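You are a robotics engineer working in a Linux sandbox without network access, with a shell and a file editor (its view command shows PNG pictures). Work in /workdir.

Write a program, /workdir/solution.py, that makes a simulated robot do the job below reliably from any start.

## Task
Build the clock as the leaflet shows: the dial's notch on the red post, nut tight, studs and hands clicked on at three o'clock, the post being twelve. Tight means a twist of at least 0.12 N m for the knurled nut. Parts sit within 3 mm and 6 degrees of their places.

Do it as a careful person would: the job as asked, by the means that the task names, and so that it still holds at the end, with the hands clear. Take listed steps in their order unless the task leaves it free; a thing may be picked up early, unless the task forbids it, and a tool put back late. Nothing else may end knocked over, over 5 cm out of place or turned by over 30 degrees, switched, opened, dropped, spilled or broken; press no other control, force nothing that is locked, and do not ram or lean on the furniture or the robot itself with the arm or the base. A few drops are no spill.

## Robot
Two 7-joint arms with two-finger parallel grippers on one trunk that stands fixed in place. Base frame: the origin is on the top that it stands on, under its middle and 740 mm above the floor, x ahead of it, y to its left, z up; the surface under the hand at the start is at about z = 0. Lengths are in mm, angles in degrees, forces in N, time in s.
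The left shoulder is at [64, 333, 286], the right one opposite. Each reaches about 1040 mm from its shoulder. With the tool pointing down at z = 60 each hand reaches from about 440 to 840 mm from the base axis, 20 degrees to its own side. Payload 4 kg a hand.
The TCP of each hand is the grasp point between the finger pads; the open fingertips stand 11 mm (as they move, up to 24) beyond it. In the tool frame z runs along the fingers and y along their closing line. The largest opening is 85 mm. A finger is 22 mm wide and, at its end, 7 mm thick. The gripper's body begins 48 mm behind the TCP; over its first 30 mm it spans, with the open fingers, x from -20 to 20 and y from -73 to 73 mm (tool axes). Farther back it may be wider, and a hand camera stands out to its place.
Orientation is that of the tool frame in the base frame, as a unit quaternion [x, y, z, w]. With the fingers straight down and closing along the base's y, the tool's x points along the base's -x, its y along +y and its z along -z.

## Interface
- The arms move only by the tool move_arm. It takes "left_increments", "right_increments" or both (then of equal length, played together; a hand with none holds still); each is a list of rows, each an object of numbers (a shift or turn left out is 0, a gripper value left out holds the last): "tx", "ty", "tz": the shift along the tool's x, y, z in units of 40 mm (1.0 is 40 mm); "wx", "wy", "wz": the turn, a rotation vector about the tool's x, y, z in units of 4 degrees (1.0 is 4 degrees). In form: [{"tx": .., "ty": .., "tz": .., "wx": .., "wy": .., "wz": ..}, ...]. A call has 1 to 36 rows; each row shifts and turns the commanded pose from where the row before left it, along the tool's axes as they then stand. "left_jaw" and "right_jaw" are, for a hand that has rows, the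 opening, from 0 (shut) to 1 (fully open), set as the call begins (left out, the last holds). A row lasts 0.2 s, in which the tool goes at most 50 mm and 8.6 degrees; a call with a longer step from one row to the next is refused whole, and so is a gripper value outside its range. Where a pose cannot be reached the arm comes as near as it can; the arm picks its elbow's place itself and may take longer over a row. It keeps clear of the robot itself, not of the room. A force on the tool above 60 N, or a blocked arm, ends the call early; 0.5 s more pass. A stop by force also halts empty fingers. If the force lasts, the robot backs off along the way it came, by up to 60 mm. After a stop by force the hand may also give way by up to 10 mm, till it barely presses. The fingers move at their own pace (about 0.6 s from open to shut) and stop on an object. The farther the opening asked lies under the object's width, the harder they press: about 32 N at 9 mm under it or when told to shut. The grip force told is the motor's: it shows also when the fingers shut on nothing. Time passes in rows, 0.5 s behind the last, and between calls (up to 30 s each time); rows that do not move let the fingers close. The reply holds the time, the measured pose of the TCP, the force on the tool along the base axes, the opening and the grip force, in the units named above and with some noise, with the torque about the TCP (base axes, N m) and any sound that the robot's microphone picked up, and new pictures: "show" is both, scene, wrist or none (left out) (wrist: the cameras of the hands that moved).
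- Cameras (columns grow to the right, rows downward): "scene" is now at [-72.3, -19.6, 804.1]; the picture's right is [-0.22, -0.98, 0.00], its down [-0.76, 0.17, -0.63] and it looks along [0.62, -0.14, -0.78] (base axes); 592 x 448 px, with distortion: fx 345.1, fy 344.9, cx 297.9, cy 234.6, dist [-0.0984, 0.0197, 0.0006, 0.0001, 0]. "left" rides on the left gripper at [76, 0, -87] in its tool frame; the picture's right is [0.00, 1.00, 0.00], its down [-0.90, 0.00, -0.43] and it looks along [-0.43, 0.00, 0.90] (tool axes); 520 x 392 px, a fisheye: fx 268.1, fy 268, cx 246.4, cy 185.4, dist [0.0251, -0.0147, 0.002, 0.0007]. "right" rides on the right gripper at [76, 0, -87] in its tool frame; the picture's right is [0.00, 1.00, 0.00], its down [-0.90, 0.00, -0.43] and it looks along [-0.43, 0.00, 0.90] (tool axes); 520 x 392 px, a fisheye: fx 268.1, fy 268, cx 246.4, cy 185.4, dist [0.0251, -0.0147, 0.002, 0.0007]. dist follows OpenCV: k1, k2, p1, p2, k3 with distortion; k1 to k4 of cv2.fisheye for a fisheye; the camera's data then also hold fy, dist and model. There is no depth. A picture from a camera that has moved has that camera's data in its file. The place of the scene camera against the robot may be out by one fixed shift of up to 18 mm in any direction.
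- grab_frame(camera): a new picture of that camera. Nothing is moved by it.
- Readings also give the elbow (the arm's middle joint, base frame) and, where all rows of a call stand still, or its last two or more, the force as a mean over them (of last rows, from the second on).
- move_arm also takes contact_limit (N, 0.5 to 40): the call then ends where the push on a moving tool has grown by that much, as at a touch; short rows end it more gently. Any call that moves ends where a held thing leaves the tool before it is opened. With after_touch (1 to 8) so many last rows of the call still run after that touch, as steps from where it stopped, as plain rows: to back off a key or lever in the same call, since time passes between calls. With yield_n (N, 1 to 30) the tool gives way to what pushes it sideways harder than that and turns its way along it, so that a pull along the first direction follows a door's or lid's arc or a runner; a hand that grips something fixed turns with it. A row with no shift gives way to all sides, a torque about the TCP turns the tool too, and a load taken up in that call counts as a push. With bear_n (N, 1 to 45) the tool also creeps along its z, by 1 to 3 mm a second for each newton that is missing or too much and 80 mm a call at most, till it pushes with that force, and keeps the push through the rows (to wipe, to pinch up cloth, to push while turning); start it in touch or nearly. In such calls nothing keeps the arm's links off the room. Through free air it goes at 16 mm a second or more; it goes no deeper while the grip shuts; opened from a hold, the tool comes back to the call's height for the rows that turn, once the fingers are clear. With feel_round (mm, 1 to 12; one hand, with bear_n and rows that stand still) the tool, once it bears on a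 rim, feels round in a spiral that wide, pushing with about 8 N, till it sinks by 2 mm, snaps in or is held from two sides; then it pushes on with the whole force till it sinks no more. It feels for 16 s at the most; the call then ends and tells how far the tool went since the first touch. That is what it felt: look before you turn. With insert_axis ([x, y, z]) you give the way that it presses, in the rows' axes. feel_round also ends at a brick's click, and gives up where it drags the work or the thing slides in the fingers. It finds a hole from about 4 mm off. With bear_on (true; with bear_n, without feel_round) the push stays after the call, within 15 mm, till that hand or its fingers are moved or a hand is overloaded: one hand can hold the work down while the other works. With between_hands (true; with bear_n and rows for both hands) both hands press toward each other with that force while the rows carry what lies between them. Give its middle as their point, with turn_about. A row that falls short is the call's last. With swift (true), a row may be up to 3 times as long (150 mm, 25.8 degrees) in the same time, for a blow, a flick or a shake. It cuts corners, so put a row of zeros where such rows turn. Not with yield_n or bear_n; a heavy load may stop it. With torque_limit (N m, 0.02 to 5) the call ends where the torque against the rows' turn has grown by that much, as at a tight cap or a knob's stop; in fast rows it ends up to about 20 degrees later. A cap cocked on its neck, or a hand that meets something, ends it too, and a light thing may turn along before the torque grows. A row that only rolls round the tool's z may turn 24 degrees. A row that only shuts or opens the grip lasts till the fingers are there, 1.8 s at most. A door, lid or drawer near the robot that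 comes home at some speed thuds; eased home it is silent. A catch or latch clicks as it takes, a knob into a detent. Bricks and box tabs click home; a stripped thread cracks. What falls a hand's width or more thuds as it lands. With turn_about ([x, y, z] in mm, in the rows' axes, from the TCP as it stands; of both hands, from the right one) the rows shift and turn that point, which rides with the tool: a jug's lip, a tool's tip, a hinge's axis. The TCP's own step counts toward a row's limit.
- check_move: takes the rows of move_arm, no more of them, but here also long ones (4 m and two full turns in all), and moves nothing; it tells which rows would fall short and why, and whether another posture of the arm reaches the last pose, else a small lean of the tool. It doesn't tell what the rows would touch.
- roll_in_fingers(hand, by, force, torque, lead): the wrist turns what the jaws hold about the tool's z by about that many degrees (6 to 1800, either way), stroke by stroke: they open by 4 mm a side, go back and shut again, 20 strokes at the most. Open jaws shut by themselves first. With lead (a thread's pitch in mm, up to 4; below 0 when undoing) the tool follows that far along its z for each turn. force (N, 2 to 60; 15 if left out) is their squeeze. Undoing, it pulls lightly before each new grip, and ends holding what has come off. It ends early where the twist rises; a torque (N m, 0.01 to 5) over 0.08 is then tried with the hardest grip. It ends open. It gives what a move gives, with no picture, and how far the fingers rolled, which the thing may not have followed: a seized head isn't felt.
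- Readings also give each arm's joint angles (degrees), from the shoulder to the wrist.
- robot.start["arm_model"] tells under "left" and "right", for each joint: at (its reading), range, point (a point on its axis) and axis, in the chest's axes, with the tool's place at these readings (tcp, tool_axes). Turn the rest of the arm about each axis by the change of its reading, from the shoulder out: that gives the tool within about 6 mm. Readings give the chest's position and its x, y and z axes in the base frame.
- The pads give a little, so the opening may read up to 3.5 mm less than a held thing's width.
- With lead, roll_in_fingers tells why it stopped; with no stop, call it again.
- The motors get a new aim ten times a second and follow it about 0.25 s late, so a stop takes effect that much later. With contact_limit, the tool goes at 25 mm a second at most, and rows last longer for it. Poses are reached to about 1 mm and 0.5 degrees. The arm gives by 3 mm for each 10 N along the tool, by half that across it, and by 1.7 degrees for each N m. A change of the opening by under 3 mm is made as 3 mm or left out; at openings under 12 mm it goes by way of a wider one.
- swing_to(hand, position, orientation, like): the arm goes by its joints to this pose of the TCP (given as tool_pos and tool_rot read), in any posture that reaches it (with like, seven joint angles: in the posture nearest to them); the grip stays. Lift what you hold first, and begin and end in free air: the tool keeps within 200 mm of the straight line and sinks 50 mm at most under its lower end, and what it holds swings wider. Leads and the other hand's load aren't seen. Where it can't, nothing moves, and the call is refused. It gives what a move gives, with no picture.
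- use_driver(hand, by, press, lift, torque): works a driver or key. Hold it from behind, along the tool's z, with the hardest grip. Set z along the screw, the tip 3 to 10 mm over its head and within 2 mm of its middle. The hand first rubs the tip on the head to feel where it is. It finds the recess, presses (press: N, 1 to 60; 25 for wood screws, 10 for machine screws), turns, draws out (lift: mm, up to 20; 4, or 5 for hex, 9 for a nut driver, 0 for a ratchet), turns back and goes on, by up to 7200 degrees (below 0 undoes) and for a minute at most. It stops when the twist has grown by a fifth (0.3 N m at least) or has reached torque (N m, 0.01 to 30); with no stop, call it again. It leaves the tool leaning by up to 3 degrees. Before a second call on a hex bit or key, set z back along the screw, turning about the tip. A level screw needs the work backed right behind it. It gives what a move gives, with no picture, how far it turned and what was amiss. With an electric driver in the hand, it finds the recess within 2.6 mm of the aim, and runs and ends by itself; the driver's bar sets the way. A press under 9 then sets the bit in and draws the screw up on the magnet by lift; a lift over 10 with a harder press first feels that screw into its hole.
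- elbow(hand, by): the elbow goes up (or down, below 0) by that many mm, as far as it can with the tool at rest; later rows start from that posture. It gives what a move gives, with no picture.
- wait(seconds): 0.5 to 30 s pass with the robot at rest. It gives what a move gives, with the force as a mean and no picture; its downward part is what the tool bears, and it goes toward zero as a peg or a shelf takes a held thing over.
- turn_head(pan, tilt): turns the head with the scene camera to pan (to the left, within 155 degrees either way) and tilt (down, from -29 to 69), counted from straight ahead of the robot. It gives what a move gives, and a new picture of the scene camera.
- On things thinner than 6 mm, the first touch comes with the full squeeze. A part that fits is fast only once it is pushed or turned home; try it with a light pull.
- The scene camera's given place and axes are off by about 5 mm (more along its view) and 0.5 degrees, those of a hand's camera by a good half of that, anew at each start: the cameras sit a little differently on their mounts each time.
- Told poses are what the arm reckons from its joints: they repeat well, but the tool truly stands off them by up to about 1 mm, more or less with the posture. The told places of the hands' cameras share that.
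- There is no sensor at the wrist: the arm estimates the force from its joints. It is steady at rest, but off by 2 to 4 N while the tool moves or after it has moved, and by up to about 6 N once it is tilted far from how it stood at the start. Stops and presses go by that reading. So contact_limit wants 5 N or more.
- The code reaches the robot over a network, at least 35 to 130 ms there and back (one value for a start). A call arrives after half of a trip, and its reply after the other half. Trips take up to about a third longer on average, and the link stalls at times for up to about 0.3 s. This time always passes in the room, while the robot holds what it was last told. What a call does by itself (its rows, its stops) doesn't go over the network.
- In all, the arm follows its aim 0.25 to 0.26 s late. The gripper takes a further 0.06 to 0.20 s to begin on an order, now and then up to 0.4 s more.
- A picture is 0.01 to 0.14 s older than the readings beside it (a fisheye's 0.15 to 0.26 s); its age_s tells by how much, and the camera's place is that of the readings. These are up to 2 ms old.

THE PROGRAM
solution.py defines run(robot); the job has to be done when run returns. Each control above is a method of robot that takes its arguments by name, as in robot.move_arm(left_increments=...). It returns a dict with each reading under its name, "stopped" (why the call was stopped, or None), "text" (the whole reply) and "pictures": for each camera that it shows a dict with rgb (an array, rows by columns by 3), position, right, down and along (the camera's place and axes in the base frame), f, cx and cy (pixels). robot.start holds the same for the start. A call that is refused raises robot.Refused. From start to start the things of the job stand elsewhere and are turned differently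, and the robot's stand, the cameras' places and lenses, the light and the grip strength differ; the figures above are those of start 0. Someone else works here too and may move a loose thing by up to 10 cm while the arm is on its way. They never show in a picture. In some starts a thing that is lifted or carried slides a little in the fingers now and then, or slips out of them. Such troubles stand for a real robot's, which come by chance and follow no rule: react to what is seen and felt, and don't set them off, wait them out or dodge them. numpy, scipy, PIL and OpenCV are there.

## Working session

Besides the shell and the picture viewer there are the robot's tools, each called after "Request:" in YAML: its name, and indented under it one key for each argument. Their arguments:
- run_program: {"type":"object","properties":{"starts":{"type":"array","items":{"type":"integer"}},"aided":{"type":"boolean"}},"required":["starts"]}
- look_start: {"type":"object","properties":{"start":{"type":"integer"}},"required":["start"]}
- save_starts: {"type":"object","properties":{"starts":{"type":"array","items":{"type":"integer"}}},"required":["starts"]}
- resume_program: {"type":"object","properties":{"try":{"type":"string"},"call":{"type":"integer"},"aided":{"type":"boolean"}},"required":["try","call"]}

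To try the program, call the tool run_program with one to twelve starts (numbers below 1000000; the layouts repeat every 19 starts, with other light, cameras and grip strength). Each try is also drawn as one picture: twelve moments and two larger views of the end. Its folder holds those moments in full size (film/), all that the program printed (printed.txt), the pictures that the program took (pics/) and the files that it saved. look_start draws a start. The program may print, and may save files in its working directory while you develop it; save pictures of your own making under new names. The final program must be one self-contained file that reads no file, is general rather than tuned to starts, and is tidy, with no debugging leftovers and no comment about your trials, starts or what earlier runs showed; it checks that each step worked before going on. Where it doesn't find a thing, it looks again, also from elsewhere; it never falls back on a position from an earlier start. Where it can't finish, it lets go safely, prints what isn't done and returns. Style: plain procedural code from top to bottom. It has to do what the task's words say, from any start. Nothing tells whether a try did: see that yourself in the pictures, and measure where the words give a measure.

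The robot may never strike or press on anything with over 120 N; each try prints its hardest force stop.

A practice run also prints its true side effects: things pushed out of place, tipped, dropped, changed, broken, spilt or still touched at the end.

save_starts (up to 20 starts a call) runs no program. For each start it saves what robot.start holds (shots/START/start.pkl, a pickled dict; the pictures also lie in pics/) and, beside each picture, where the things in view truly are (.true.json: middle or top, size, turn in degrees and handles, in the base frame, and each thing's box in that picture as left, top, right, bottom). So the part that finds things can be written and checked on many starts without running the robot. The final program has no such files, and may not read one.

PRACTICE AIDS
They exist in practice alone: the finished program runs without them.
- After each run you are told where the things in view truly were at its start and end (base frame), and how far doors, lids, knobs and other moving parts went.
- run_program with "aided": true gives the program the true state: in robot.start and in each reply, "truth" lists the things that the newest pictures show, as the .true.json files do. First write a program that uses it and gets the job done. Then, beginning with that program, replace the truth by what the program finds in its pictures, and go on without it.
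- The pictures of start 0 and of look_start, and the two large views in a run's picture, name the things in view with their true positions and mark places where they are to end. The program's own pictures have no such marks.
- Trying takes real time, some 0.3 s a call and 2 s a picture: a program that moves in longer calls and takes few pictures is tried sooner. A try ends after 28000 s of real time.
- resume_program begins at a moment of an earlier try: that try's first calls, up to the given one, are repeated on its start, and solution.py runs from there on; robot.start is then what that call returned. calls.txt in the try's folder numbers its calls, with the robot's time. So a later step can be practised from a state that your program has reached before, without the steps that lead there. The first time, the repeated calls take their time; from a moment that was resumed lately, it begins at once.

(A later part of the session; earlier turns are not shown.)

View /workdir/v/a.png

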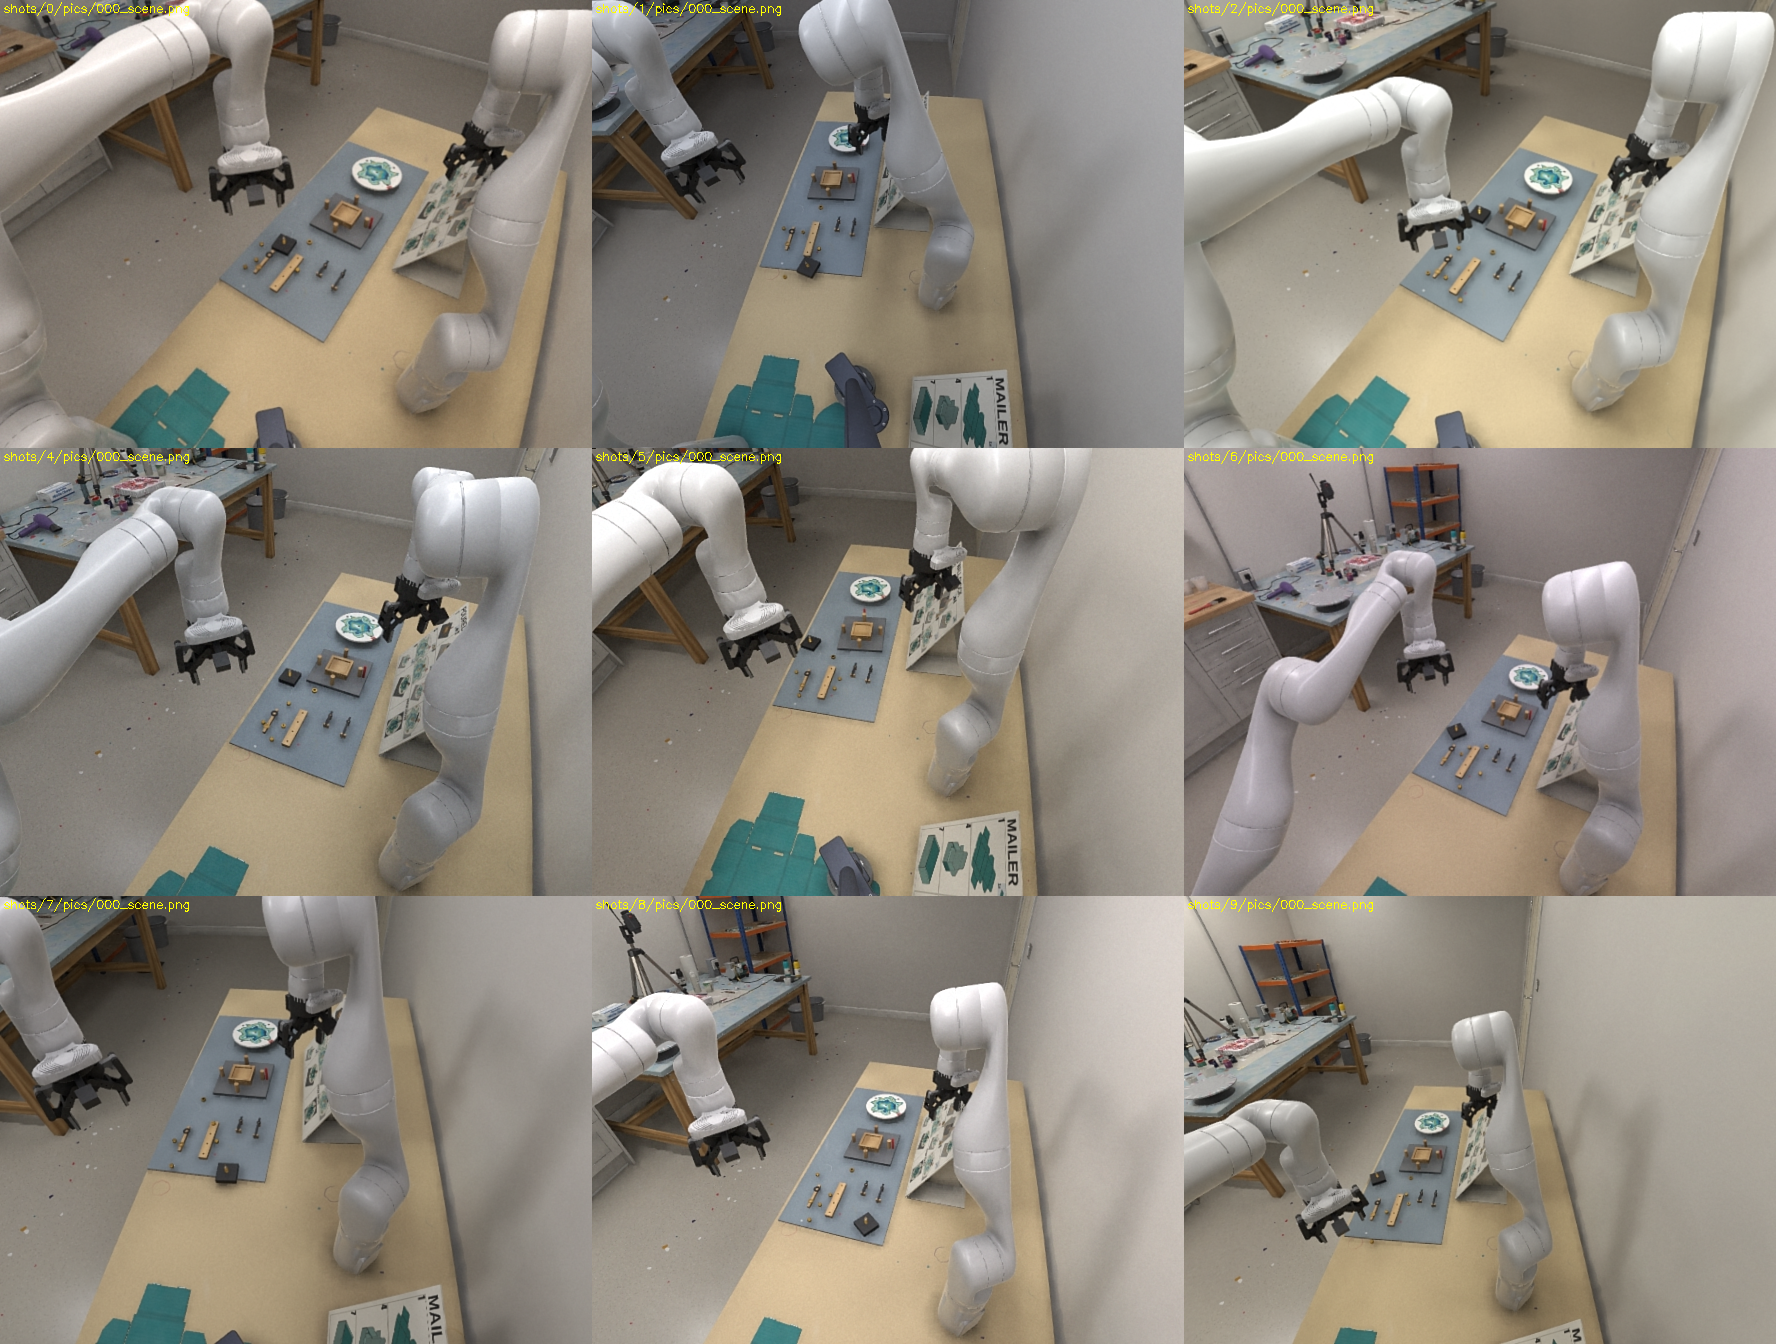

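View /workdir/v/b.png

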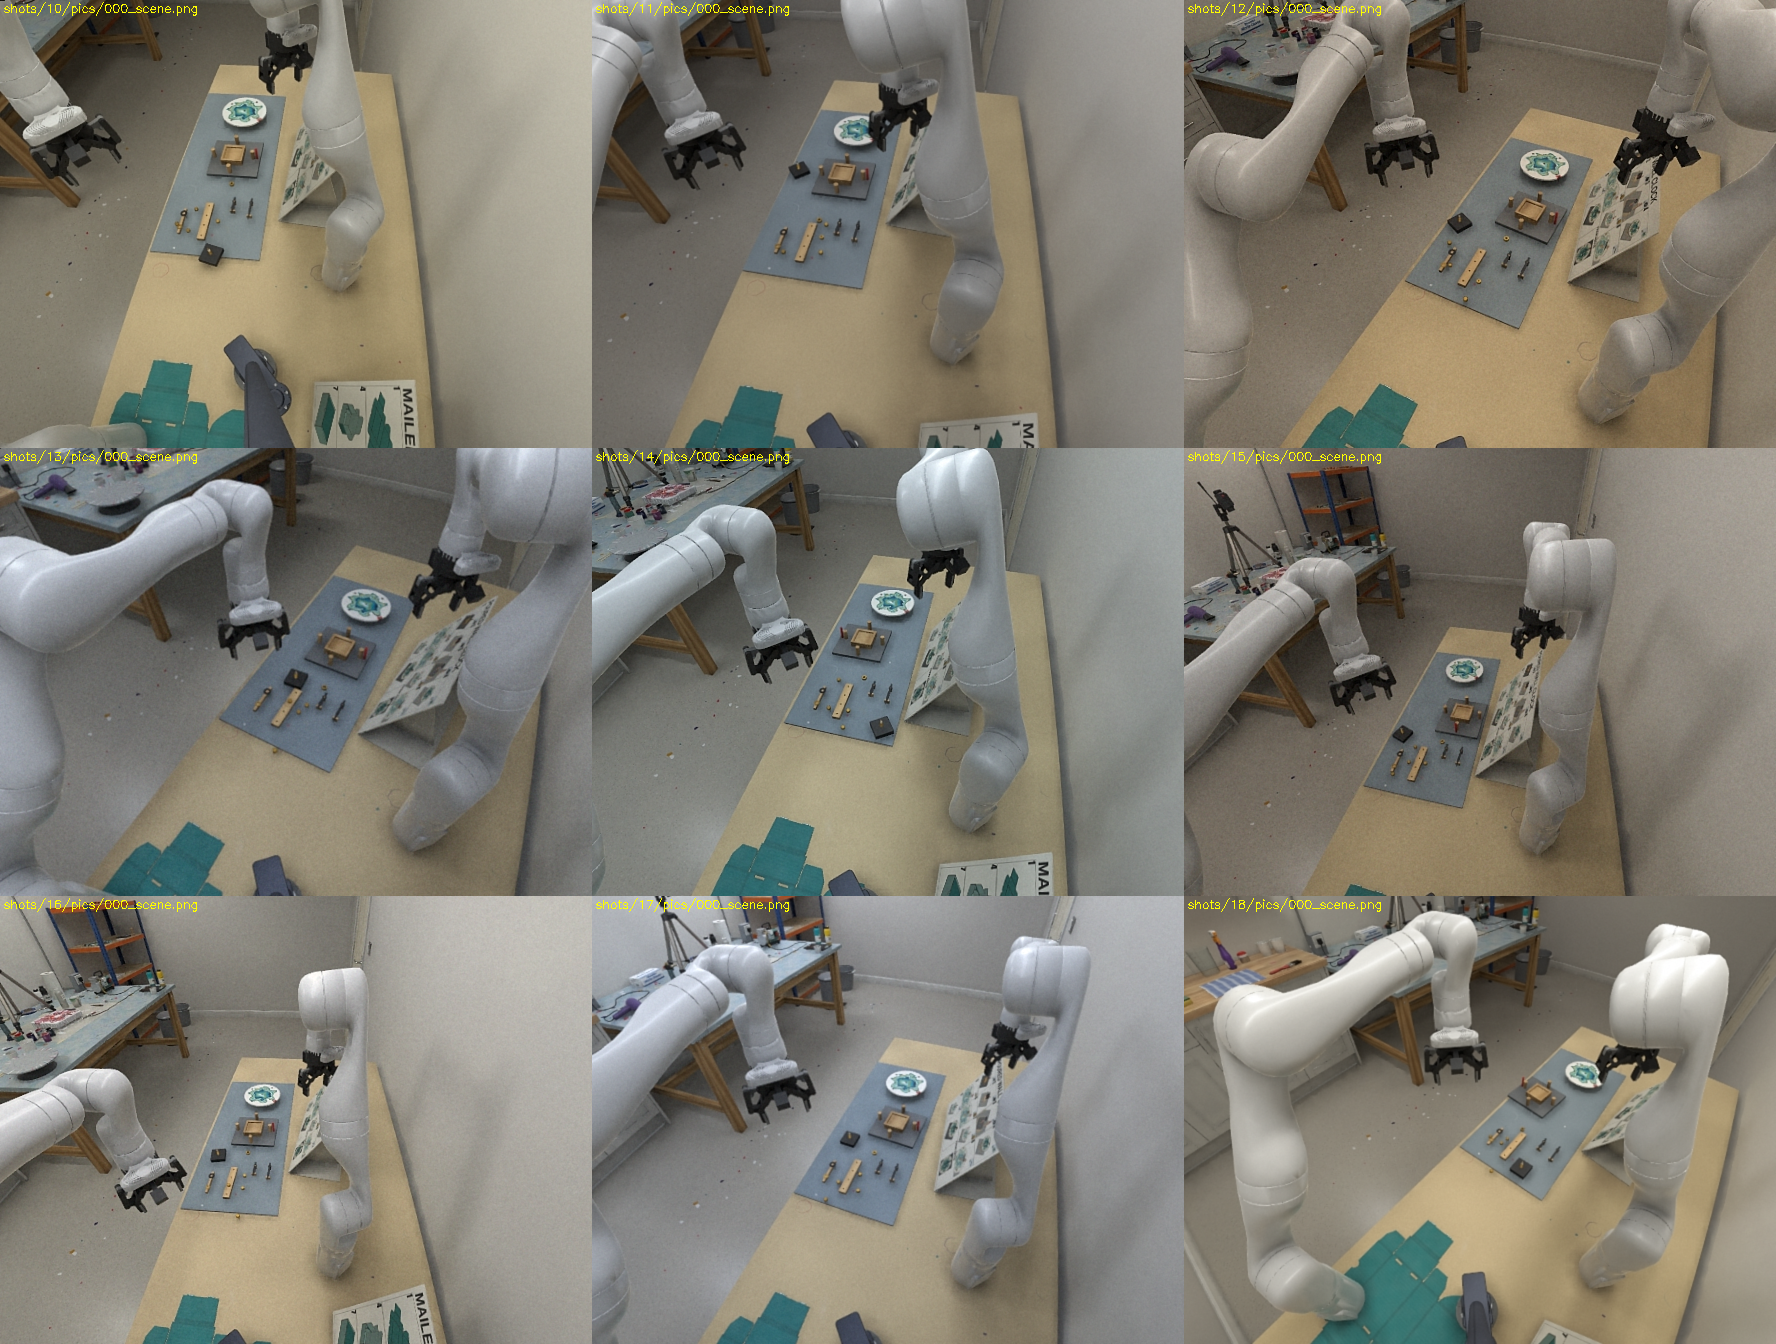

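```bash
cd /workdir; python3 - <<'E'
import json,glob,pickle,numpy as np
for s in [0,1,2]+list(range(4,19)):
    d={}
    for f in glob.glob(f'shots/{s}/pics/*.true.json'):
        for t in json.load(open(f))['things']:
            d[(t['name'],tuple(t['centre']))]=t
    b=[t for t in d.values() if t['name']=='clock work board']
    print('start',s,[ (x['centre'],x['yaw']) for x in b])
    if b: o=np.array(b[0]['centre'][:2]);a=np.radians(b[0]['yaw'])
    else:
        h=[t for t in d.values() if t['name']=='poured dial'][0]; a=np.radians(135);o=np.array(h['centre'][:2])-np.array([141,-176])
    R=np.array([[np.cos(a),np.sin(a)],[-np.sin(a),np.cos(a)]])
    for k,t in sorted(d.items()):
        if t['name']!='clock work board': print('    %-16s'%t['name'],t['centre'],np.round(R@(np.array(t['centre'][:2])-o)),round((t['yaw']-np.degrees(a)+180)%360-180),t['size'],t['tilt'])
E
```

```text
start 0 [([603.0, -309.0, 18.0], 134.0)]
    brass washer     [464.0, -33.0, 17.0] [295. -92.] 0 [16.0, 16.0, 2.0] 0
    clock jig        [583.0, -328.0, 38.0] [ 0. 28.] 0 [164.0, 176.0, 63.0] 0
    clock movement   [527.0, -117.0, 30.0] [191. -79.] -175 [56.0, 56.0, 48.0] 0
    hour hand        [417.0, -204.0, 21.0] [205.  61.] 0 [61.0, 12.0, 6.0] 0
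    hour stud        [431.0, -137.0, 13.0] [243.   4.] 74 [12.0, 12.0, 13.0] 0
    hour stud        [474.0, 3.0, 13.0] [ 314. -124.] -72 [12.0, 12.0, 13.0] 0
    hour stud        [491.0, -30.0, 13.0] [ 278. -113.] 36 [12.0, 12.0, 13.0] 0
    hour stud        [543.0, -53.0, 13.0] [ 226. -135.] -99 [12.0, 12.0, 13.0] 0
    knurled nut      [523.0, -193.0, 10.0] [139. -23.] -30 [16.0, 16.0, 8.0] 0
    leaflet          [471.0, -609.0, 133.0] [-124.  303.] 4 [420.0, 193.0, 265.0] 0
    minute hand      [371.0, -236.0, 21.0] [214. 116.] -90 [12.0, 80.0, 6.0] 0
    poured dial      [744.0, -485.0, 39.0] [-225.   21.] -35 [170.0, 170.0, 6.0] 0
    rubber washer    [498.0, -69.0, 17.0] [246. -91.] 0 [22.0, 22.0, 2.0] 0
start 1 [([629.0, -346.0, 18.0], 135.0)]
    brass washer     [486.0, -72.0, 17.0] [295. -93.] 0 [16.0, 16.0, 2.0] 0
    clock jig        [617.0, -343.0, 38.0] [11.  6.] 2 [164.0, 176.0, 63.0] 0
    clock movement   [368.0, -83.0, 30.0] [371.  -1.] 73 [56.0, 56.0, 48.0] 0
    hour hand        [442.0, -245.0, 21.0] [204.  61.] 0 [61.0, 12.0, 6.0] 0
    hour stud        [392.0, -8.0, 7.0] [407. -71.] 100 [12.0, 12.0, 13.0] 180
    hour stud        [404.0, -145.0, 13.0] [301.  17.] -106 [12.0, 12.0, 13.0] 0
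    hour stud        [498.0, -137.0, 13.0] [240. -55.] -151 [12.0, 12.0, 13.0] 180
    hour stud        [552.0, -92.0, 13.0] [ 234. -125.] 92 [12.0, 12.0, 13.0] 0
    knurled nut      [551.0, -241.0, 10.0] [129. -19.] 91 [16.0, 16.0, 8.0] 0
    leaflet          [446.0, -555.0, 133.0] [-18. 277.] 0 [420.0, 193.0, 265.0] 0
    minute hand      [396.0, -277.0, 21.0] [214. 116.] -90 [12.0, 80.0, 6.0] 0
    poured dial      [773.0, -521.0, 39.0] [-226.   22.] -35 [170.0, 170.0, 6.0] 0
    rubber washer    [521.0, -108.0, 17.0] [245. -92.] 0 [22.0, 22.0, 2.0] 0
start 2 [([611.0, -320.0, 18.0], 134.0)]
    brass washer     [471.0, -44.0, 17.0] [296. -91.] 0 [16.0, 16.0, 2.0] 0
    clock jig        [591.0, -340.0, 38.0] [-0. 28.] 0 [164.0, 176.0, 63.0] 0
    clock movement   [660.0, -219.0, 30.0] [  39. -105.] 0 [56.0, 56.0, 48.0] 0
    hour hand        [425.0, -216.0, 21.0] [204.  62.] 0 [61.0, 12.0, 6.0] 0
    hour stud        [364.0, -87.0, 13.0] [339.  16.] -160 [12.0, 12.0, 13.0] 0
    hour stud        [446.0, -63.0, 13.0] [299. -60.] -136 [12.0, 12.0, 13.0] 0
    hour stud        [476.0, -16.0, 13.0] [ 312. -114.] 22 [12.0, 12.0, 13.0] 180
    hour stud        [540.0, -121.0, 13.0] [192. -87.] -77 [12.0, 12.0, 13.0] 0
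    knurled nut      [501.0, -218.0, 10.0] [150.   8.] -180 [16.0, 16.0, 8.0] 0
    leaflet          [472.0, -616.0, 133.0] [-116.  306.] 7 [420.0, 193.0, 265.0] 0
    minute hand      [379.0, -247.0, 21.0] [214. 116.] -90 [12.0, 80.0, 6.0] 0
    poured dial      [752.0, -496.0, 39.0] [-225.   21.] -35 [170.0, 170.0, 6.0] 0
    rubber washer    [506.0, -80.0, 17.0] [246. -91.] 0 [22.0, 22.0, 2.0] 0
start 4 [([665.0, -452.0, 18.0], 135.0)]
    brass washer     [522.0, -178.0, 17.0] [295. -93.] 0 [16.0, 16.0, 2.0] 0
    clock jig        [645.0, -472.0, 38.0] [-0. 28.] 0 [164.0, 176.0, 63.0] 0
    clock movement   [680.0, -309.0, 30.0] [  91. -112.] -92 [56.0, 56.0, 48.0] 0
    hour hand        [477.0, -351.0, 21.0] [204.  62.] 0 [61.0, 12.0, 6.0] 0
    hour stud        [475.0, -177.0, 13.0] [329. -60.] 54 [12.0, 12.0, 13.0] 0
    hour stud        [509.0, -224.0, 13.0] [272. -51.] 137 [12.0, 12.0, 13.0] 180
    hour stud        [539.0, -174.0, 13.0] [ 286. -107.] 26 [12.0, 12.0, 13.0] 0
    hour stud        [578.0, -266.0, 13.0] [193. -70.] -55 [12.0, 12.0, 13.0] 0
    knurled nut      [602.0, -361.0, 10.0] [109. -20.] 77 [16.0, 16.0, 8.0] 0
    leaflet          [425.0, -639.0, 133.0] [ 37. 302.] 5 [420.0, 193.0, 265.0] 0
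    minute hand      [432.0, -383.0, 21.0] [214. 116.] -90 [12.0, 80.0, 6.0] 0
    poured dial      [808.0, -627.0, 39.0] [-225.   23.] -35 [170.0, 170.0, 6.0] 0
    rubber washer    [557.0, -214.0, 17.0] [245. -92.] 0 [22.0, 22.0, 2.0] 0
start 5 []
    brass washer     [557.0, -143.0, 17.0] [296. -91.] 0 [16.0, 16.0, 2.0] 0
    clock jig        [653.0, -436.0, 38.0] [21. 49.] 96 [164.0, 176.0, 63.0] 0
    clock movement   [719.0, -251.0, 30.0] [ 105. -129.] -13 [56.0, 56.0, 48.0] 0
    hour hand        [513.0, -315.0, 21.0] [205.  62.] 0 [61.0, 12.0, 6.0] 0
    hour stud        [486.0, -225.0, 13.0] [288.  18.] -174 [12.0, 12.0, 13.0] 0
    hour stud        [511.0, -259.0, 13.0] [246.  24.] 5 [12.0, 12.0, 13.0] 0
    hour stud        [527.0, -118.0, 13.0] [334. -87.] -118 [12.0, 12.0, 13.0] 0
    hour stud        [622.0, -150.0, 13.0] [ 245. -132.] -27 [12.0, 12.0, 13.0] 0
    leaflet          [514.0, -680.0, 133.0] [-54. 320.] 3 [420.0, 193.0, 265.0] 0
    minute hand      [467.0, -347.0, 21.0] [215. 117.] -90 [12.0, 80.0, 6.0] 0
    poured dial      [843.0, -592.0, 39.0] [-224.   25.] -35 [170.0, 170.0, 6.0] 0
    rubber washer    [592.0, -178.0, 17.0] [246. -91.] 0 [22.0, 22.0, 2.0] 0
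start 6 [([659.0, -364.0, 18.0], 135.0)]
    brass washer     [513.0, -92.0, 17.0] [296. -89.] 0 [16.0, 16.0, 2.0] 0
    clock jig        [639.0, -385.0, 38.0] [-1. 29.] 0 [164.0, 176.0, 63.0] 0
    clock movement   [621.0, -163.0, 30.0] [ 169. -115.] 54 [56.0, 56.0, 48.0] 0
    hour hand        [470.0, -264.0, 21.0] [204.  63.] 0 [61.0, 12.0, 6.0] 0
    hour stud        [398.0, -114.0, 13.0] [361.   8.] 124 [12.0, 12.0, 13.0] 0
    hour stud        [424.0, -190.0, 13.0] [289.  43.] 96 [12.0, 12.0, 13.0] 0
    hour stud        [520.0, -153.0, 13.0] [247. -51.] -11 [12.0, 12.0, 13.0] 180
    hour stud        [535.0, -187.0, 13.0] [213. -37.] -44 [12.0, 12.0, 13.0] 0
    knurled nut      [523.0, -245.0, 10.0] [180.  12.] 139 [16.0, 16.0, 8.0] 0
    leaflet          [400.0, -553.0, 133.0] [ 49. 317.] 0 [420.0, 193.0, 265.0] 0
    minute hand      [425.0, -297.0, 21.0] [213. 118.] -90 [12.0, 80.0, 6.0] 0
    poured dial      [803.0, -538.0, 39.0] [-225.   21.] -35 [170.0, 170.0, 6.0] 0
    rubber washer    [549.0, -127.0, 17.0] [245. -90.] 0 [22.0, 22.0, 2.0] 0
start 7 [([728.0, -436.0, 18.0], 134.0)]
    brass washer     [589.0, -160.0, 17.0] [295. -92.] 0 [16.0, 16.0, 2.0] 0
    clock jig        [707.0, -456.0, 38.0] [ 0. 29.] 0 [164.0, 176.0, 63.0] 0
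    clock movement   [423.0, -214.0, 30.0] [372.  65.] -84 [56.0, 56.0, 48.0] 0
    hour hand        [542.0, -331.0, 21.0] [205.  61.] 0 [61.0, 12.0, 6.0] 0
    hour stud        [535.0, -247.0, 13.0] [270.   8.] 162 [12.0, 12.0, 13.0] 0
    hour stud        [539.0, -105.0, 13.0] [369. -94.] -172 [12.0, 12.0, 13.0] 0
    hour stud        [593.0, -272.0, 19.0] [212. -17.] -180 [12.0, 12.0, 13.0] 0
    hour stud        [614.0, -151.0, 13.0] [ 284. -116.] 29 [12.0, 12.0, 13.0] 0
    knurled nut      [713.0, -301.0, 10.0] [108. -83.] 68 [16.0, 16.0, 8.0] 0
    leaflet          [483.0, -652.0, 133.0] [ 15. 326.] 6 [420.0, 193.0, 265.0] 0
    minute hand      [496.0, -363.0, 21.0] [214. 116.] -90 [12.0, 80.0, 6.0] 0
    poured dial      [868.0, -613.0, 39.0] [-225.   22.] -35 [170.0, 170.0, 6.0] 0
    rubber washer    [623.0, -195.0, 17.0] [246. -92.] 0 [22.0, 22.0, 2.0] 0
start 8 [([700.0, -417.0, 18.0], 135.0)]
    brass washer     [557.0, -143.0, 17.0] [295. -93.] 0 [16.0, 16.0, 2.0] 0
    clock jig        [680.0, -437.0, 38.0] [-0. 28.] 0 [164.0, 176.0, 63.0] 0
    clock movement   [393.0, -257.0, 30.0] [330. 104.] -128 [56.0, 56.0, 48.0] 0
    hour hand        [513.0, -315.0, 21.0] [204.  60.] 0 [61.0, 12.0, 6.0] 0
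    hour stud        [494.0, -115.0, 13.0] [359. -68.] 17 [12.0, 12.0, 13.0] 0
    hour stud        [530.0, -164.0, 13.0] [299. -59.] -45 [12.0, 12.0, 13.0] 0
    hour stud        [549.0, -208.0, 13.0] [255. -41.] -50 [12.0, 12.0, 13.0] 0
    hour stud        [652.0, -203.0, 13.0] [ 185. -117.] -139 [12.0, 12.0, 13.0] 0
    knurled nut      [614.0, -317.0, 10.0] [132. -10.] 146 [16.0, 16.0, 8.0] 0
    leaflet          [509.0, -630.0, 133.0] [-16. 286.] 1 [420.0, 193.0, 265.0] 0
    minute hand      [467.0, -347.0, 21.0] [214. 115.] -90 [12.0, 80.0, 6.0] 0
    poured dial      [843.0, -592.0, 39.0] [-225.   23.] -35 [170.0, 170.0, 6.0] 0
    rubber washer    [592.0, -178.0, 17.0] [245. -93.] 0 [22.0, 22.0, 2.0] 0
start 9 [([700.0, -417.0, 18.0], 135.0)]
    brass washer     [557.0, -143.0, 17.0] [295. -93.] 0 [16.0, 16.0, 2.0] 0
    clock jig        [680.0, -437.0, 38.0] [-0. 28.] 0 [164.0, 176.0, 63.0] 0
    clock movement   [705.0, -234.0, 30.0] [ 126. -133.] -150 [56.0, 56.0, 48.0] 0
    hour hand        [513.0, -315.0, 21.0] [204.  60.] 0 [61.0, 12.0, 6.0] 0
    hour stud        [467.0, -95.0, 7.0] [392. -63.] -50 [12.0, 12.0, 13.0] 0
    hour stud        [518.0, -266.0, 13.0] [235.  22.] 148 [12.0, 12.0, 13.0] 180
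    hour stud        [535.0, -186.0, 13.0] [280. -47.] -62 [12.0, 12.0, 13.0] 0
    hour stud        [557.0, -280.0, 13.0] [198.   4.] 68 [12.0, 12.0, 13.0] 0
    knurled nut      [622.0, -337.0, 10.0] [112.  -1.] -144 [16.0, 16.0, 8.0] 0
    leaflet          [496.0, -629.0, 133.0] [ -6. 294.] -2 [420.0, 193.0, 265.0] 0
    minute hand      [467.0, -347.0, 21.0] [214. 115.] -90 [12.0, 80.0, 6.0] 0
    poured dial      [843.0, -592.0, 39.0] [-225.   23.] -35 [170.0, 170.0, 6.0] 0
    rubber washer    [592.0, -178.0, 17.0] [245. -93.] 0 [22.0, 22.0, 2.0] 0
start 10 [([624.0, -334.0, 18.0], 135.0)]
    brass washer     [480.0, -61.0, 17.0] [295. -91.] 0 [16.0, 16.0, 2.0] 0
    clock jig        [604.0, -355.0, 38.0] [-1. 29.] 0 [164.0, 176.0, 63.0] 0
    clock movement   [336.0, -87.0, 30.0] [378.  29.] -102 [56.0, 56.0, 48.0] 0
    hour hand        [436.0, -233.0, 21.0] [204.  62.] 0 [61.0, 12.0, 6.0] 0
    hour stud        [421.0, -164.0, 13.0] [264.  23.] 72 [12.0, 12.0, 13.0] 0
    hour stud        [453.0, -75.0, 13.0] [304. -62.] -97 [12.0, 12.0, 13.0] 0
    hour stud        [497.0, -60.0, 13.0] [ 284. -104.] -178 [12.0, 12.0, 13.0] 0
    hour stud        [505.0, -135.0, 13.0] [225. -57.] 117 [12.0, 12.0, 13.0] 0
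    knurled nut      [520.0, -280.0, 10.0] [112.  35.] -108 [16.0, 16.0, 8.0] 0
    leaflet          [374.0, -532.0, 133.0] [ 37. 317.] -4 [420.0, 193.0, 265.0] 0
    minute hand      [391.0, -266.0, 21.0] [213. 117.] -90 [12.0, 80.0, 6.0] 0
    poured dial      [768.0, -509.0, 39.0] [-226.   22.] -35 [170.0, 170.0, 6.0] 0
    rubber washer    [515.0, -96.0, 17.0] [245. -91.] 0 [22.0, 22.0, 2.0] 0
start 11 [([686.0, -395.0, 18.0], 135.0)]
    brass washer     [546.0, -119.0, 17.0] [294. -96.] 0 [16.0, 16.0, 2.0] 0
    clock jig        [666.0, -415.0, 38.0] [-0. 28.] 0 [164.0, 176.0, 63.0] 0
    clock movement   [790.0, -312.0, 30.0] [ -15. -132.] 41 [56.0, 56.0, 48.0] 0
    hour hand        [500.0, -291.0, 21.0] [205.  58.] 0 [61.0, 12.0, 6.0] 0
    hour stud        [456.0, -209.0, 13.0] [294.  31.] 97 [12.0, 12.0, 13.0] 0
    hour stud        [503.0, -237.0, 13.0] [241.  18.] -146 [12.0, 12.0, 13.0] 180
    hour stud        [520.0, -125.0, 13.0] [308. -74.] -115 [12.0, 12.0, 13.0] 0
    hour stud        [533.0, -269.0, 13.0] [197.  19.] 175 [12.0, 12.0, 13.0] 0
    knurled nut      [562.0, -263.0, 10.0] [181.  -6.] 165 [16.0, 16.0, 8.0] 0
    leaflet          [502.0, -637.0, 133.0] [-41. 301.] -5 [420.0, 193.0, 265.0] 0
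    minute hand      [454.0, -323.0, 21.0] [215. 113.] -91 [12.0, 80.0, 6.0] 0
    poured dial      [828.0, -571.0, 39.0] [-225.   24.] -35 [170.0, 170.0, 6.0] 0
    rubber washer    [581.0, -155.0, 17.0] [244. -95.] 0 [22.0, 22.0, 2.0] 0
start 12 []
    brass washer     [521.0, -108.0, 17.0] [296. -90.] 0 [16.0, 16.0, 2.0] 0
    clock jig        [613.0, -420.0, 38.0] [11. 66.] -5 [164.0, 176.0, 63.0] 0
    clock movement   [661.0, -199.0, 30.0] [ 133. -124.] 62 [56.0, 56.0, 48.0] 0
    hour hand        [477.0, -280.0, 21.0] [206.  63.] 0 [61.0, 12.0, 6.0] 0
    hour stud        [397.0, -132.0, 13.0] [367.  15.] -42 [12.0, 12.0, 13.0] 0
    hour stud        [440.0, -184.0, 13.0] [300.  21.] 78 [12.0, 12.0, 13.0] 180
    hour stud        [518.0, -125.0, 12.0] [286. -76.] 23 [12.0, 12.0, 13.0] 90
    hour stud        [595.0, -146.0, 13.0] [ 217. -115.] -179 [12.0, 12.0, 13.0] 0
    knurled nut      [555.0, -310.0, 10.0] [129.  29.] 39 [16.0, 16.0, 8.0] 0
    leaflet          [461.0, -617.0, 133.0] [-21. 313.] 6 [420.0, 193.0, 265.0] 0
    minute hand      [432.0, -312.0, 21.0] [215. 117.] -90 [12.0, 80.0, 6.0] 0
    poured dial      [808.0, -557.0, 39.0] [-224.   25.] -35 [170.0, 170.0, 6.0] 0
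    rubber washer    [557.0, -143.0, 17.0] [246. -91.] 0 [22.0, 22.0, 2.0] 0
start 13 [([629.0, -346.0, 18.0], 135.0)]
    brass washer     [486.0, -72.0, 17.0] [295. -93.] 0 [16.0, 16.0, 2.0] 0
    clock jig        [609.0, -366.0, 38.0] [-0. 28.] 0 [164.0, 176.0, 63.0] 0
    clock movement   [543.0, -199.0, 30.0] [165. -43.] 4 [56.0, 56.0, 48.0] 0
    hour hand        [442.0, -244.0, 21.0] [204.  60.] 0 [61.0, 12.0, 6.0] 0
    hour stud        [338.0, -82.0, 7.0] [392.  19.] 10 [12.0, 12.0, 13.0] 0
    hour stud        [429.0, -173.0, 13.0] [264.  19.] -41 [12.0, 12.0, 13.0] 0
    hour stud        [445.0, -201.0, 13.0] [233.  28.] 111 [12.0, 12.0, 13.0] 0
    hour stud        [467.0, -159.0, 19.0] [247. -18.] -180 [12.0, 12.0, 13.0] 0
    knurled nut      [492.0, -269.0, 10.0] [151.  42.] 128 [16.0, 16.0, 8.0] 0
    leaflet          [378.0, -527.0, 133.0] [ 49. 305.] -7 [420.0, 193.0, 265.0] 0
    minute hand      [396.0, -277.0, 21.0] [214. 116.] -90 [12.0, 80.0, 6.0] 0
    poured dial      [773.0, -521.0, 39.0] [-226.   22.] -35 [170.0, 170.0, 6.0] 0
    rubber washer    [522.0, -108.0, 17.0] [244. -93.] 0 [22.0, 22.0, 2.0] 0
start 14 [([700.0, -417.0, 18.0], 135.0)]
    brass washer     [557.0, -143.0, 17.0] [295. -93.] 0 [16.0, 16.0, 2.0] 0
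    clock jig        [726.0, -394.0, 38.0] [ -2. -35.] 179 [164.0, 176.0, 63.0] 0
    clock movement   [377.0, -269.0, 30.0] [333. 124.] -55 [56.0, 56.0, 48.0] 0
    hour hand        [513.0, -315.0, 21.0] [204.  60.] 0 [61.0, 12.0, 6.0] 0
    hour stud        [436.0, -174.0, 13.0] [359.  15.] 152 [12.0, 12.0, 13.0] 0
    hour stud        [481.0, -213.0, 13.0] [299.  11.] -111 [12.0, 12.0, 13.0] 0
    hour stud        [521.0, -167.0, 13.0] [303. -50.] -178 [12.0, 12.0, 13.0] 0
    hour stud        [607.0, -242.0, 13.0] [190. -58.] -149 [12.0, 12.0, 13.0] 0
    knurled nut      [575.0, -319.0, 10.0] [158.  19.] -163 [16.0, 16.0, 8.0] 0
    leaflet          [441.0, -559.0, 133.0] [ 83. 284.] -2 [420.0, 193.0, 265.0] 0
    minute hand      [467.0, -347.0, 21.0] [214. 115.] -90 [12.0, 80.0, 6.0] 0
    poured dial      [843.0, -592.0, 39.0] [-225.   23.] -35 [170.0, 170.0, 6.0] 0
    rubber washer    [592.0, -178.0, 17.0] [245. -93.] 0 [22.0, 22.0, 2.0] 0
start 15 []
    brass washer     [486.0, -72.0, 17.0] [296. -90.] 0 [16.0, 16.0, 2.0] 0
    clock jig        [550.0, -377.0, 38.0] [35. 81.] -91 [164.0, 176.0, 63.0] 0
    clock movement   [600.0, -150.0, 30.0] [ 161. -115.] -20 [56.0, 56.0, 48.0] 0
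    hour hand        [442.0, -245.0, 21.0] [205.  64.] 0 [61.0, 12.0, 6.0] 0
    hour stud        [439.0, -168.0, 13.0] [262.  11.] -104 [12.0, 12.0, 13.0] 0
    hour stud        [460.0, -59.0, 13.0] [324. -81.] 14 [12.0, 12.0, 13.0] 0
    hour stud        [474.0, -122.0, 13.0] [269. -46.] -77 [12.0, 12.0, 13.0] 0
    hour stud        [520.0, -166.0, 13.0] [206. -47.] 72 [12.0, 12.0, 13.0] 0
    knurled nut      [491.0, -259.0, 10.0] [161.  39.] -69 [16.0, 16.0, 8.0] 0
    leaflet          [382.0, -506.0, 133.0] [ 63. 291.] -3 [420.0, 193.0, 265.0] 0
    minute hand      [396.0, -277.0, 21.0] [215. 119.] -90 [12.0, 80.0, 6.0] 0
    poured dial      [773.0, -521.0, 39.0] [-224.   25.] -35 [170.0, 170.0, 6.0] 0
    rubber washer    [521.0, -108.0, 17.0] [246. -89.] 0 [22.0, 22.0, 2.0] 0
start 16 [([665.0, -452.0, 18.0], 135.0)]
    brass washer     [522.0, -178.0, 17.0] [295. -93.] 0 [16.0, 16.0, 2.0] 0
    clock jig        [645.0, -472.0, 38.0] [-0. 28.] 0 [164.0, 176.0, 63.0] 0
    clock movement   [629.0, -284.0, 30.0] [144. -93.] 100 [56.0, 56.0, 48.0] 0
    hour hand        [477.0, -351.0, 21.0] [204.  62.] 0 [61.0, 12.0, 6.0] 0
    hour stud        [361.0, -201.0, 7.0] [392.  37.] -88 [12.0, 12.0, 13.0] 0
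    hour stud        [438.0, -272.0, 13.0] [288.  33.] 110 [12.0, 12.0, 13.0] 0
    hour stud        [477.0, -240.0, 19.0] [283. -17.] -180 [12.0, 12.0, 13.0] 0
    hour stud        [479.0, -307.0, 13.0] [234.  29.] -6 [12.0, 12.0, 13.0] 0
    knurled nut      [568.0, -381.0, 10.0] [119.  18.] 139 [16.0, 16.0, 8.0] 0
    leaflet          [441.0, -664.0, 133.0] [  8. 308.] -8 [420.0, 193.0, 265.0] 0
    minute hand      [432.0, -383.0, 21.0] [214. 116.] -90 [12.0, 80.0, 6.0] 0
    poured dial      [808.0, -627.0, 39.0] [-225.   23.] -35 [170.0, 170.0, 6.0] 0
    rubber washer    [557.0, -214.0, 17.0] [245. -92.] 0 [22.0, 22.0, 2.0] 0
start 17 []
    brass washer     [501.0, -76.0, 17.0] [296. -87.] 0 [16.0, 16.0, 2.0] 0
    clock jig        [603.0, -392.0, 38.0] [ 1. 64.] -3 [164.0, 176.0, 63.0] 0
    clock movement   [619.0, -204.0, 30.0] [122. -80.] 178 [56.0, 56.0, 48.0] 0
    hour hand        [458.0, -249.0, 21.0] [204.  66.] 0 [61.0, 12.0, 6.0] 0
    hour stud        [406.0, -152.0, 13.0] [310.  34.] 79 [12.0, 12.0, 13.0] 0
    hour stud        [419.0, -50.0, 13.0] [373. -47.] -114 [12.0, 12.0, 13.0] 0
    hour stud        [461.0, -181.0, 13.0] [250.  16.] -4 [12.0, 12.0, 13.0] 0
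    hour stud        [462.0, -107.0, 13.0] [302. -37.] 170 [12.0, 12.0, 13.0] 0
    knurled nut      [526.0, -260.0, 10.0] [148.  25.] 94 [16.0, 16.0, 8.0] 0
    leaflet          [407.0, -577.0, 133.0] [  8. 334.] 6 [420.0, 193.0, 265.0] 0
    minute hand      [412.0, -281.0, 21.0] [214. 121.] -90 [12.0, 80.0, 6.0] 0
    poured dial      [790.0, -523.0, 39.0] [-224.   25.] -35 [170.0, 170.0, 6.0] 0
    rubber washer    [536.0, -111.0, 17.0] [247. -87.] 0 [22.0, 22.0, 2.0] 0
start 18 [([665.0, -382.0, 18.0], 135.0)]
    brass washer     [522.0, -108.0, 17.0] [295. -93.] 0 [16.0, 16.0, 2.0] 0
    clock jig        [723.0, -323.0, 38.0] [  1. -83.] 174 [164.0, 176.0, 63.0] 0
    clock movement   [395.0, -189.0, 30.0] [327.  54.] -1 [56.0, 56.0, 48.0] 0
    hour hand        [477.0, -280.0, 21.0] [205.  61.] 0 [61.0, 12.0, 6.0] 0
    hour stud        [400.0, -92.0, 7.0] [392. -18.] -2 [12.0, 12.0, 13.0] 0
    hour stud        [504.0, -142.0, 13.0] [284. -56.] -72 [12.0, 12.0, 13.0] 0
    hour stud        [520.0, -165.0, 13.0] [256. -51.] 41 [12.0, 12.0, 13.0] 0
    hour stud        [537.0, -107.0, 13.0] [ 285. -104.] 174 [12.0, 12.0, 13.0] 0
    knurled nut      [561.0, -230.0, 10.0] [181. -34.] 148 [16.0, 16.0, 8.0] 0
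    leaflet          [493.0, -642.0, 133.0] [-62. 305.] -8 [420.0, 193.0, 265.0] 0
    minute hand      [432.0, -312.0, 21.0] [214. 115.] -90 [12.0, 80.0, 6.0] 0
    poured dial      [808.0, -556.0, 39.0] [-224.   22.] -35 [170.0, 170.0, 6.0] 0
    rubber washer    [557.0, -143.0, 17.0] [245. -93.] 0 [22.0, 22.0, 2.0] 0
```

```bash
cd /workdir; cat > lib0.py <<'E'
import numpy as np, cv2, pickle, time
from scipy.spatial.transform import Rotation as Rot
S={}
def upd(r):
    S['r']=r; return r
def pose(h):
    r=S['r']; return np.array(r[h+'_tool_pos'],float), Rot.from_quat(r[h+'_tool_rot'])
def down(yaw,pitch=0,roll=0):
    return Rot.from_euler('z',yaw,degrees=True)*Rot.from_quat([0,1,0,0])*Rot.from_euler('yx',[pitch,roll],degrees=True)
def rows_between(p0,R0,p1,R1,step=40.,ang=8.):
    rv=(R0.inv()*R1).as_rotvec(degrees=True)
    n=max(1,int(np.ceil(max(np.linalg.norm(p1-p0)/step,np.linalg.norm(rv)/ang))))
    out=[]
    for i in range(n):
        R=R0*Rot.from_rotvec(rv*i/n,degrees=True)
        d=R.inv().apply((p1-p0)/n)/40; w=rv/n/4
        out.append(dict(tx=float(d[0]),ty=float(d[1]),tz=float(d[2]),wx=float(w[0]),wy=float(w[1]),wz=float(w[2])))
    return out
def go(robot,h,p,R=None,jaw=None,step=40.,**kw):
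    p0,R0=pose(h)
    if R is None: R=R0
    rows=rows_between(p0,R0,np.array(p,float),R,step)
    while rows:
        a={h+'_increments':rows[:36]}; rows=rows[36:]
        if jaw is not None: a[h+'_jaw']=jaw
        a.update(kw)
        r=upd(robot.move_arm(**a))
    p1,R1=pose(h)
    print('go',h,np.round(p,1),'->',p1,'angerr %.2f'%np.degrees((R1.inv()*R).magnitude()),'F',r[h+'_ft_force'],'gap',r[h+'_finger_gap'],r['stopped'],'t',r['t'])
    return r
def snap(robot,h,name):
    r=robot.grab_frame(camera=h)
    pic=r['pictures'][h]
    d=dict(pic); d['r']={k:v for k,v in S['r'].items() if k not in('pictures','arm_model')}
    pickle.dump(d,open(name+'.pkl','wb'))
    cv2.imwrite(name+'.png',pic['rgb'][:,:,::-1])
    return r
def camlook(campos,target,up=(0,0,1)):
    a=np.array(target,float)-campos; a/=np.linalg.norm(a)
    r=np.cross(a,up); r/=np.linalg.norm(r); d=np.cross(a,r)
    C=np.array([r,d,a]).T
    T=np.array([[0,1,0],[-0.902,0,-0.4317],[-0.4317,0,0.902]]).T
    R=Rot.from_matrix(C@T.T)
    return np.array(campos)-R.apply([76,0,-87]),R
E
cat > e1.py <<'E'
def run(robot):
    upd(robot.start)
    p,R=pose('right')
    go(robot,'right',[p[0],p[1],380])
    go(robot,'left',[350,150,380])
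    go(robot,'right',[620,-420,380],down(-45))
    r=snap(robot,'right','top0'); print(r['text']); print(r.keys())
    go(robot,'right',[620,-420,380],down(-130))
    c=np.array([471,-609,133.]); n=np.array([np.cos(np.radians(48)),np.sin(np.radians(48)),0]); t=np.array([-n[1],n[0],0])
    nn=n*0.94+np.array([0,0,0.34])
    c=c+n*45
    k=0
    for off,dist,dz in [(0,300,60),(-110,190,70),(0,190,70),(110,190,70),(110,190,20),(0,190,20),(-110,190,20)]:
        tg=c+t*off+np.array([0,0,dz-60])
        cp=tg+n*dist*0.8+np.array([0,0,dist*0.6])
        p,R=camlook(cp,tg)
        print(p)
        go(robot,'right',p,R)
        snap(robot,'right','leaf%d'%k);k+=1
E
cat lib0.py e1.py > solution.py
```

```text
(no output)
```

Request:
run_program:
  starts: [0]
  aided: true

```text
start 0: the program ran to its end; ended at 13 s after 19 calls; force stops 0; side effects: none; picture: runs/002_start0/film.png
truly, at the start (base frame, mm): clock jig middle [583.0, -328.0, 38.0], turned 134.0 degrees; clock movement middle [527.0, -117.0, 30.0], turned -41.0 degrees; rubber washer middle [498.0, -69.0, 17.0], turned 134.0 degrees; poured dial middle [744.0, -485.0, 39.0], turned 99.0 degrees; brass washer middle [464.0, -33.0, 17.0], turned 134.0 degrees; knurled nut middle [523.0, -193.0, 10.0], turned 104.0 degrees; hour stud middle [431.0, -137.0, 13.0], turned -152.0 degrees; hour stud middle [543.0, -53.0, 13.0], turned 35.0 degrees; hour stud middle [491.0, -30.0, 13.0], turned 170.0 degrees; hour stud middle [474.0, 3.0, 13.0], turned 62.0 degrees; hour hand middle [417.0, -204.0, 21.0], turned 134.0 degrees; minute hand middle [371.0, -236.0, 21.0], turned 44.0 degrees; leaflet middle [471.0, -609.0, 133.0], turned 138.0 degrees; clock work board middle [603.0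, -309.0, 18.0], turned 134.0 degrees
truly, at the end (base frame, mm): clock jig middle [583.0, -328.0, 38.0], turned 134.0 degrees; clock movement middle [527.0, -117.0, 30.0], turned -41.0 degrees; rubber washer middle [498.0, -69.0, 17.0], turned 134.0 degrees; poured dial middle [744.0, -485.0, 39.0], turned 99.0 degrees; brass washer middle [464.0, -33.0, 17.0], turned 134.0 degrees; knurled nut middle [523.0, -193.0, 10.0], turned 104.0 degrees; hour stud middle [431.0, -137.0, 13.0], turned -152.0 degrees; hour stud middle [543.0, -53.0, 13.0], turned 35.0 degrees; hour stud middle [491.0, -30.0, 13.0], turned 170.0 degrees; hour stud middle [474.0, 3.0, 13.0], turned 62.0 degrees; hour hand middle [417.0, -204.0, 21.0], turned 134.0 degrees; minute hand middle [371.0, -236.0, 21.0], turned 44.0 degrees; leaflet middle [471.0, -609.0, 133.0], turned 138.0 degrees; clock work board middle [603.0, -309.0, 18.0], turned 134.0 degrees
go right [ 472.4 -585.8  380. ] -> [ 471.5 -586.1  380.3] angerr 0.20 F [0.0, -0.9, 0.0] gap 85.1 None t 1.4
go left [350 150 380] -> [349.5 150.7 380.8] angerr 0.26 F [0.4, 0.8, -0.9] gap 85.1 None t 2.9
go right [ 620 -420  380] -> [ 594.5 -447.8  379.3] angerr 7.81 F [-0.5, 0.4, -0.4] gap 85.1 None t 5.5
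taken
dict_keys(['stopped', 'text', 'taken', 'truth', 'pictures'])
go right [ 620 -420  380] -> [ 594.1 -448.4  379.5] angerr 92.30 F [-0.6, 0.6, -0.3] gap 85.1 None t 6.3
[ 614.57455422 -449.54430328  221.43337567]
go right [ 614.6 -449.5  221.4] -> [ 594.  -448.4  372.4] angerr 106.92 F [0.6, 0.8, 0.5] gap 85.1 None t 7.1
[ 637.43699166 -588.54541462  165.43337567]
go right [ 637.4 -588.5  165.4] -> [ 594.7 -454.7  362.5] angerr 102.55 F [0.0, 0.7, -0.1] gap 85.1 None t 8.0
[ 555.69106086 -514.94104792  165.43337567]
go right [ 555.7 -514.9  165.4] -> [ 590.2 -459.9  345.9] angerr 94.71 F [-0.1, 0.4, 0.0] gap 85.1 None t 9.1
[ 473.94513005 -441.33668122  165.43337567]
go right [ 473.9 -441.3  165.4] -> [ 573.9 -457.3  321.8] angerr 83.10 F [0.0, -0.4, 2.2] gap 85.1 None t 10.3
[ 473.94513005 -441.33668122  115.43337567]
go right [ 473.9 -441.3  115.4] -> [ 557.7 -455.6  293. ] angerr 71.81 F [-0.6, -1.3, 0.6] gap 85.1 None t 11.4
[ 555.69106086 -514.94104792  115.43337567]
go right [ 555.7 -514.9  115.4] -> [ 558.4 -456.5  288.2] angerr 69.90 F [-0.4, -0.9, 0.6] gap 85.1 None t 12.3
[ 637.43699166 -588.54541462  115.43337567]
go right [ 637.4 -588.5  115.4] -> [ 559.  -458.7  286.4] angerr 69.18 F [0.4, -0.7, -0.1] gap 85.1 None t 13.1
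```

```bash
cd /workdir; cat > e1.py <<'E'
def run(robot):
    upd(robot.start)
    p,R=pose('right')
    go(robot,'right',[p[0],p[1],380])
    go(robot,'left',[350,150,380])
    go(robot,'right',[620,-420,380],down(45))
    r=snap(robot,'right','top0'); print(S['r']['text'])
    go(robot,'right',[620,-420,380],down(135))
    r=snap(robot,'right','top1'); print(S['r']['text'])
    go(robot,'right',[620,-420,380],down(225))
    r=snap(robot,'right','top2'); print(S['r']['text'])
    c=np.array([471,-609,133.]); n=np.array([np.cos(np.radians(48)),np.sin(np.radians(48)),0]); t=np.array([-n[1],n[0],0])
    c=c+n*25
    k=0
    for off,dist,dz in [(0,300,60),(-110,190,90),(0,190,90),(110,190,90),(110,190,20),(0,190,20),(-110,190,20)]:
        tg=c+t*off+np.array([0,0,dz-60])+n*(60-dz)*0.5
        cp=tg+n*dist*0.7+np.array([0,0,dist*0.7])
        p,R=camlook(cp,tg)
        print(p)
        go(robot,'right',p,R)
        snap(robot,'right','leaf%d'%k);k+=1
    go(robot,'right',[620,-420,300],down(225))
    go(robot,'right',[620,-420,300],down(135))
    go(robot,'right',[620,-420,300],down(45))
    for name,(x,y,z) in dict(dial=(744,-485,39),jig=(583,-328,38),nut=(523,-193,10),mov=(527,-117,30),rub=(498,-69,17),bra=(464,-33,17),rack=(440,-120,13),hh=(417,-204,21),mh=(371,-236,21)).items():
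        go(robot,'right',[x,y,150],down(45))
        snap(robot,'right',name+'0')
        go(robot,'right',[x,y,max(z+50,85)],down(45))
        snap(robot,'right',name+'1')
        go(robot,'right',[x,y,150],down(45))
E
cat lib0.py e1.py > solution.py
```

```text
(no output)
```

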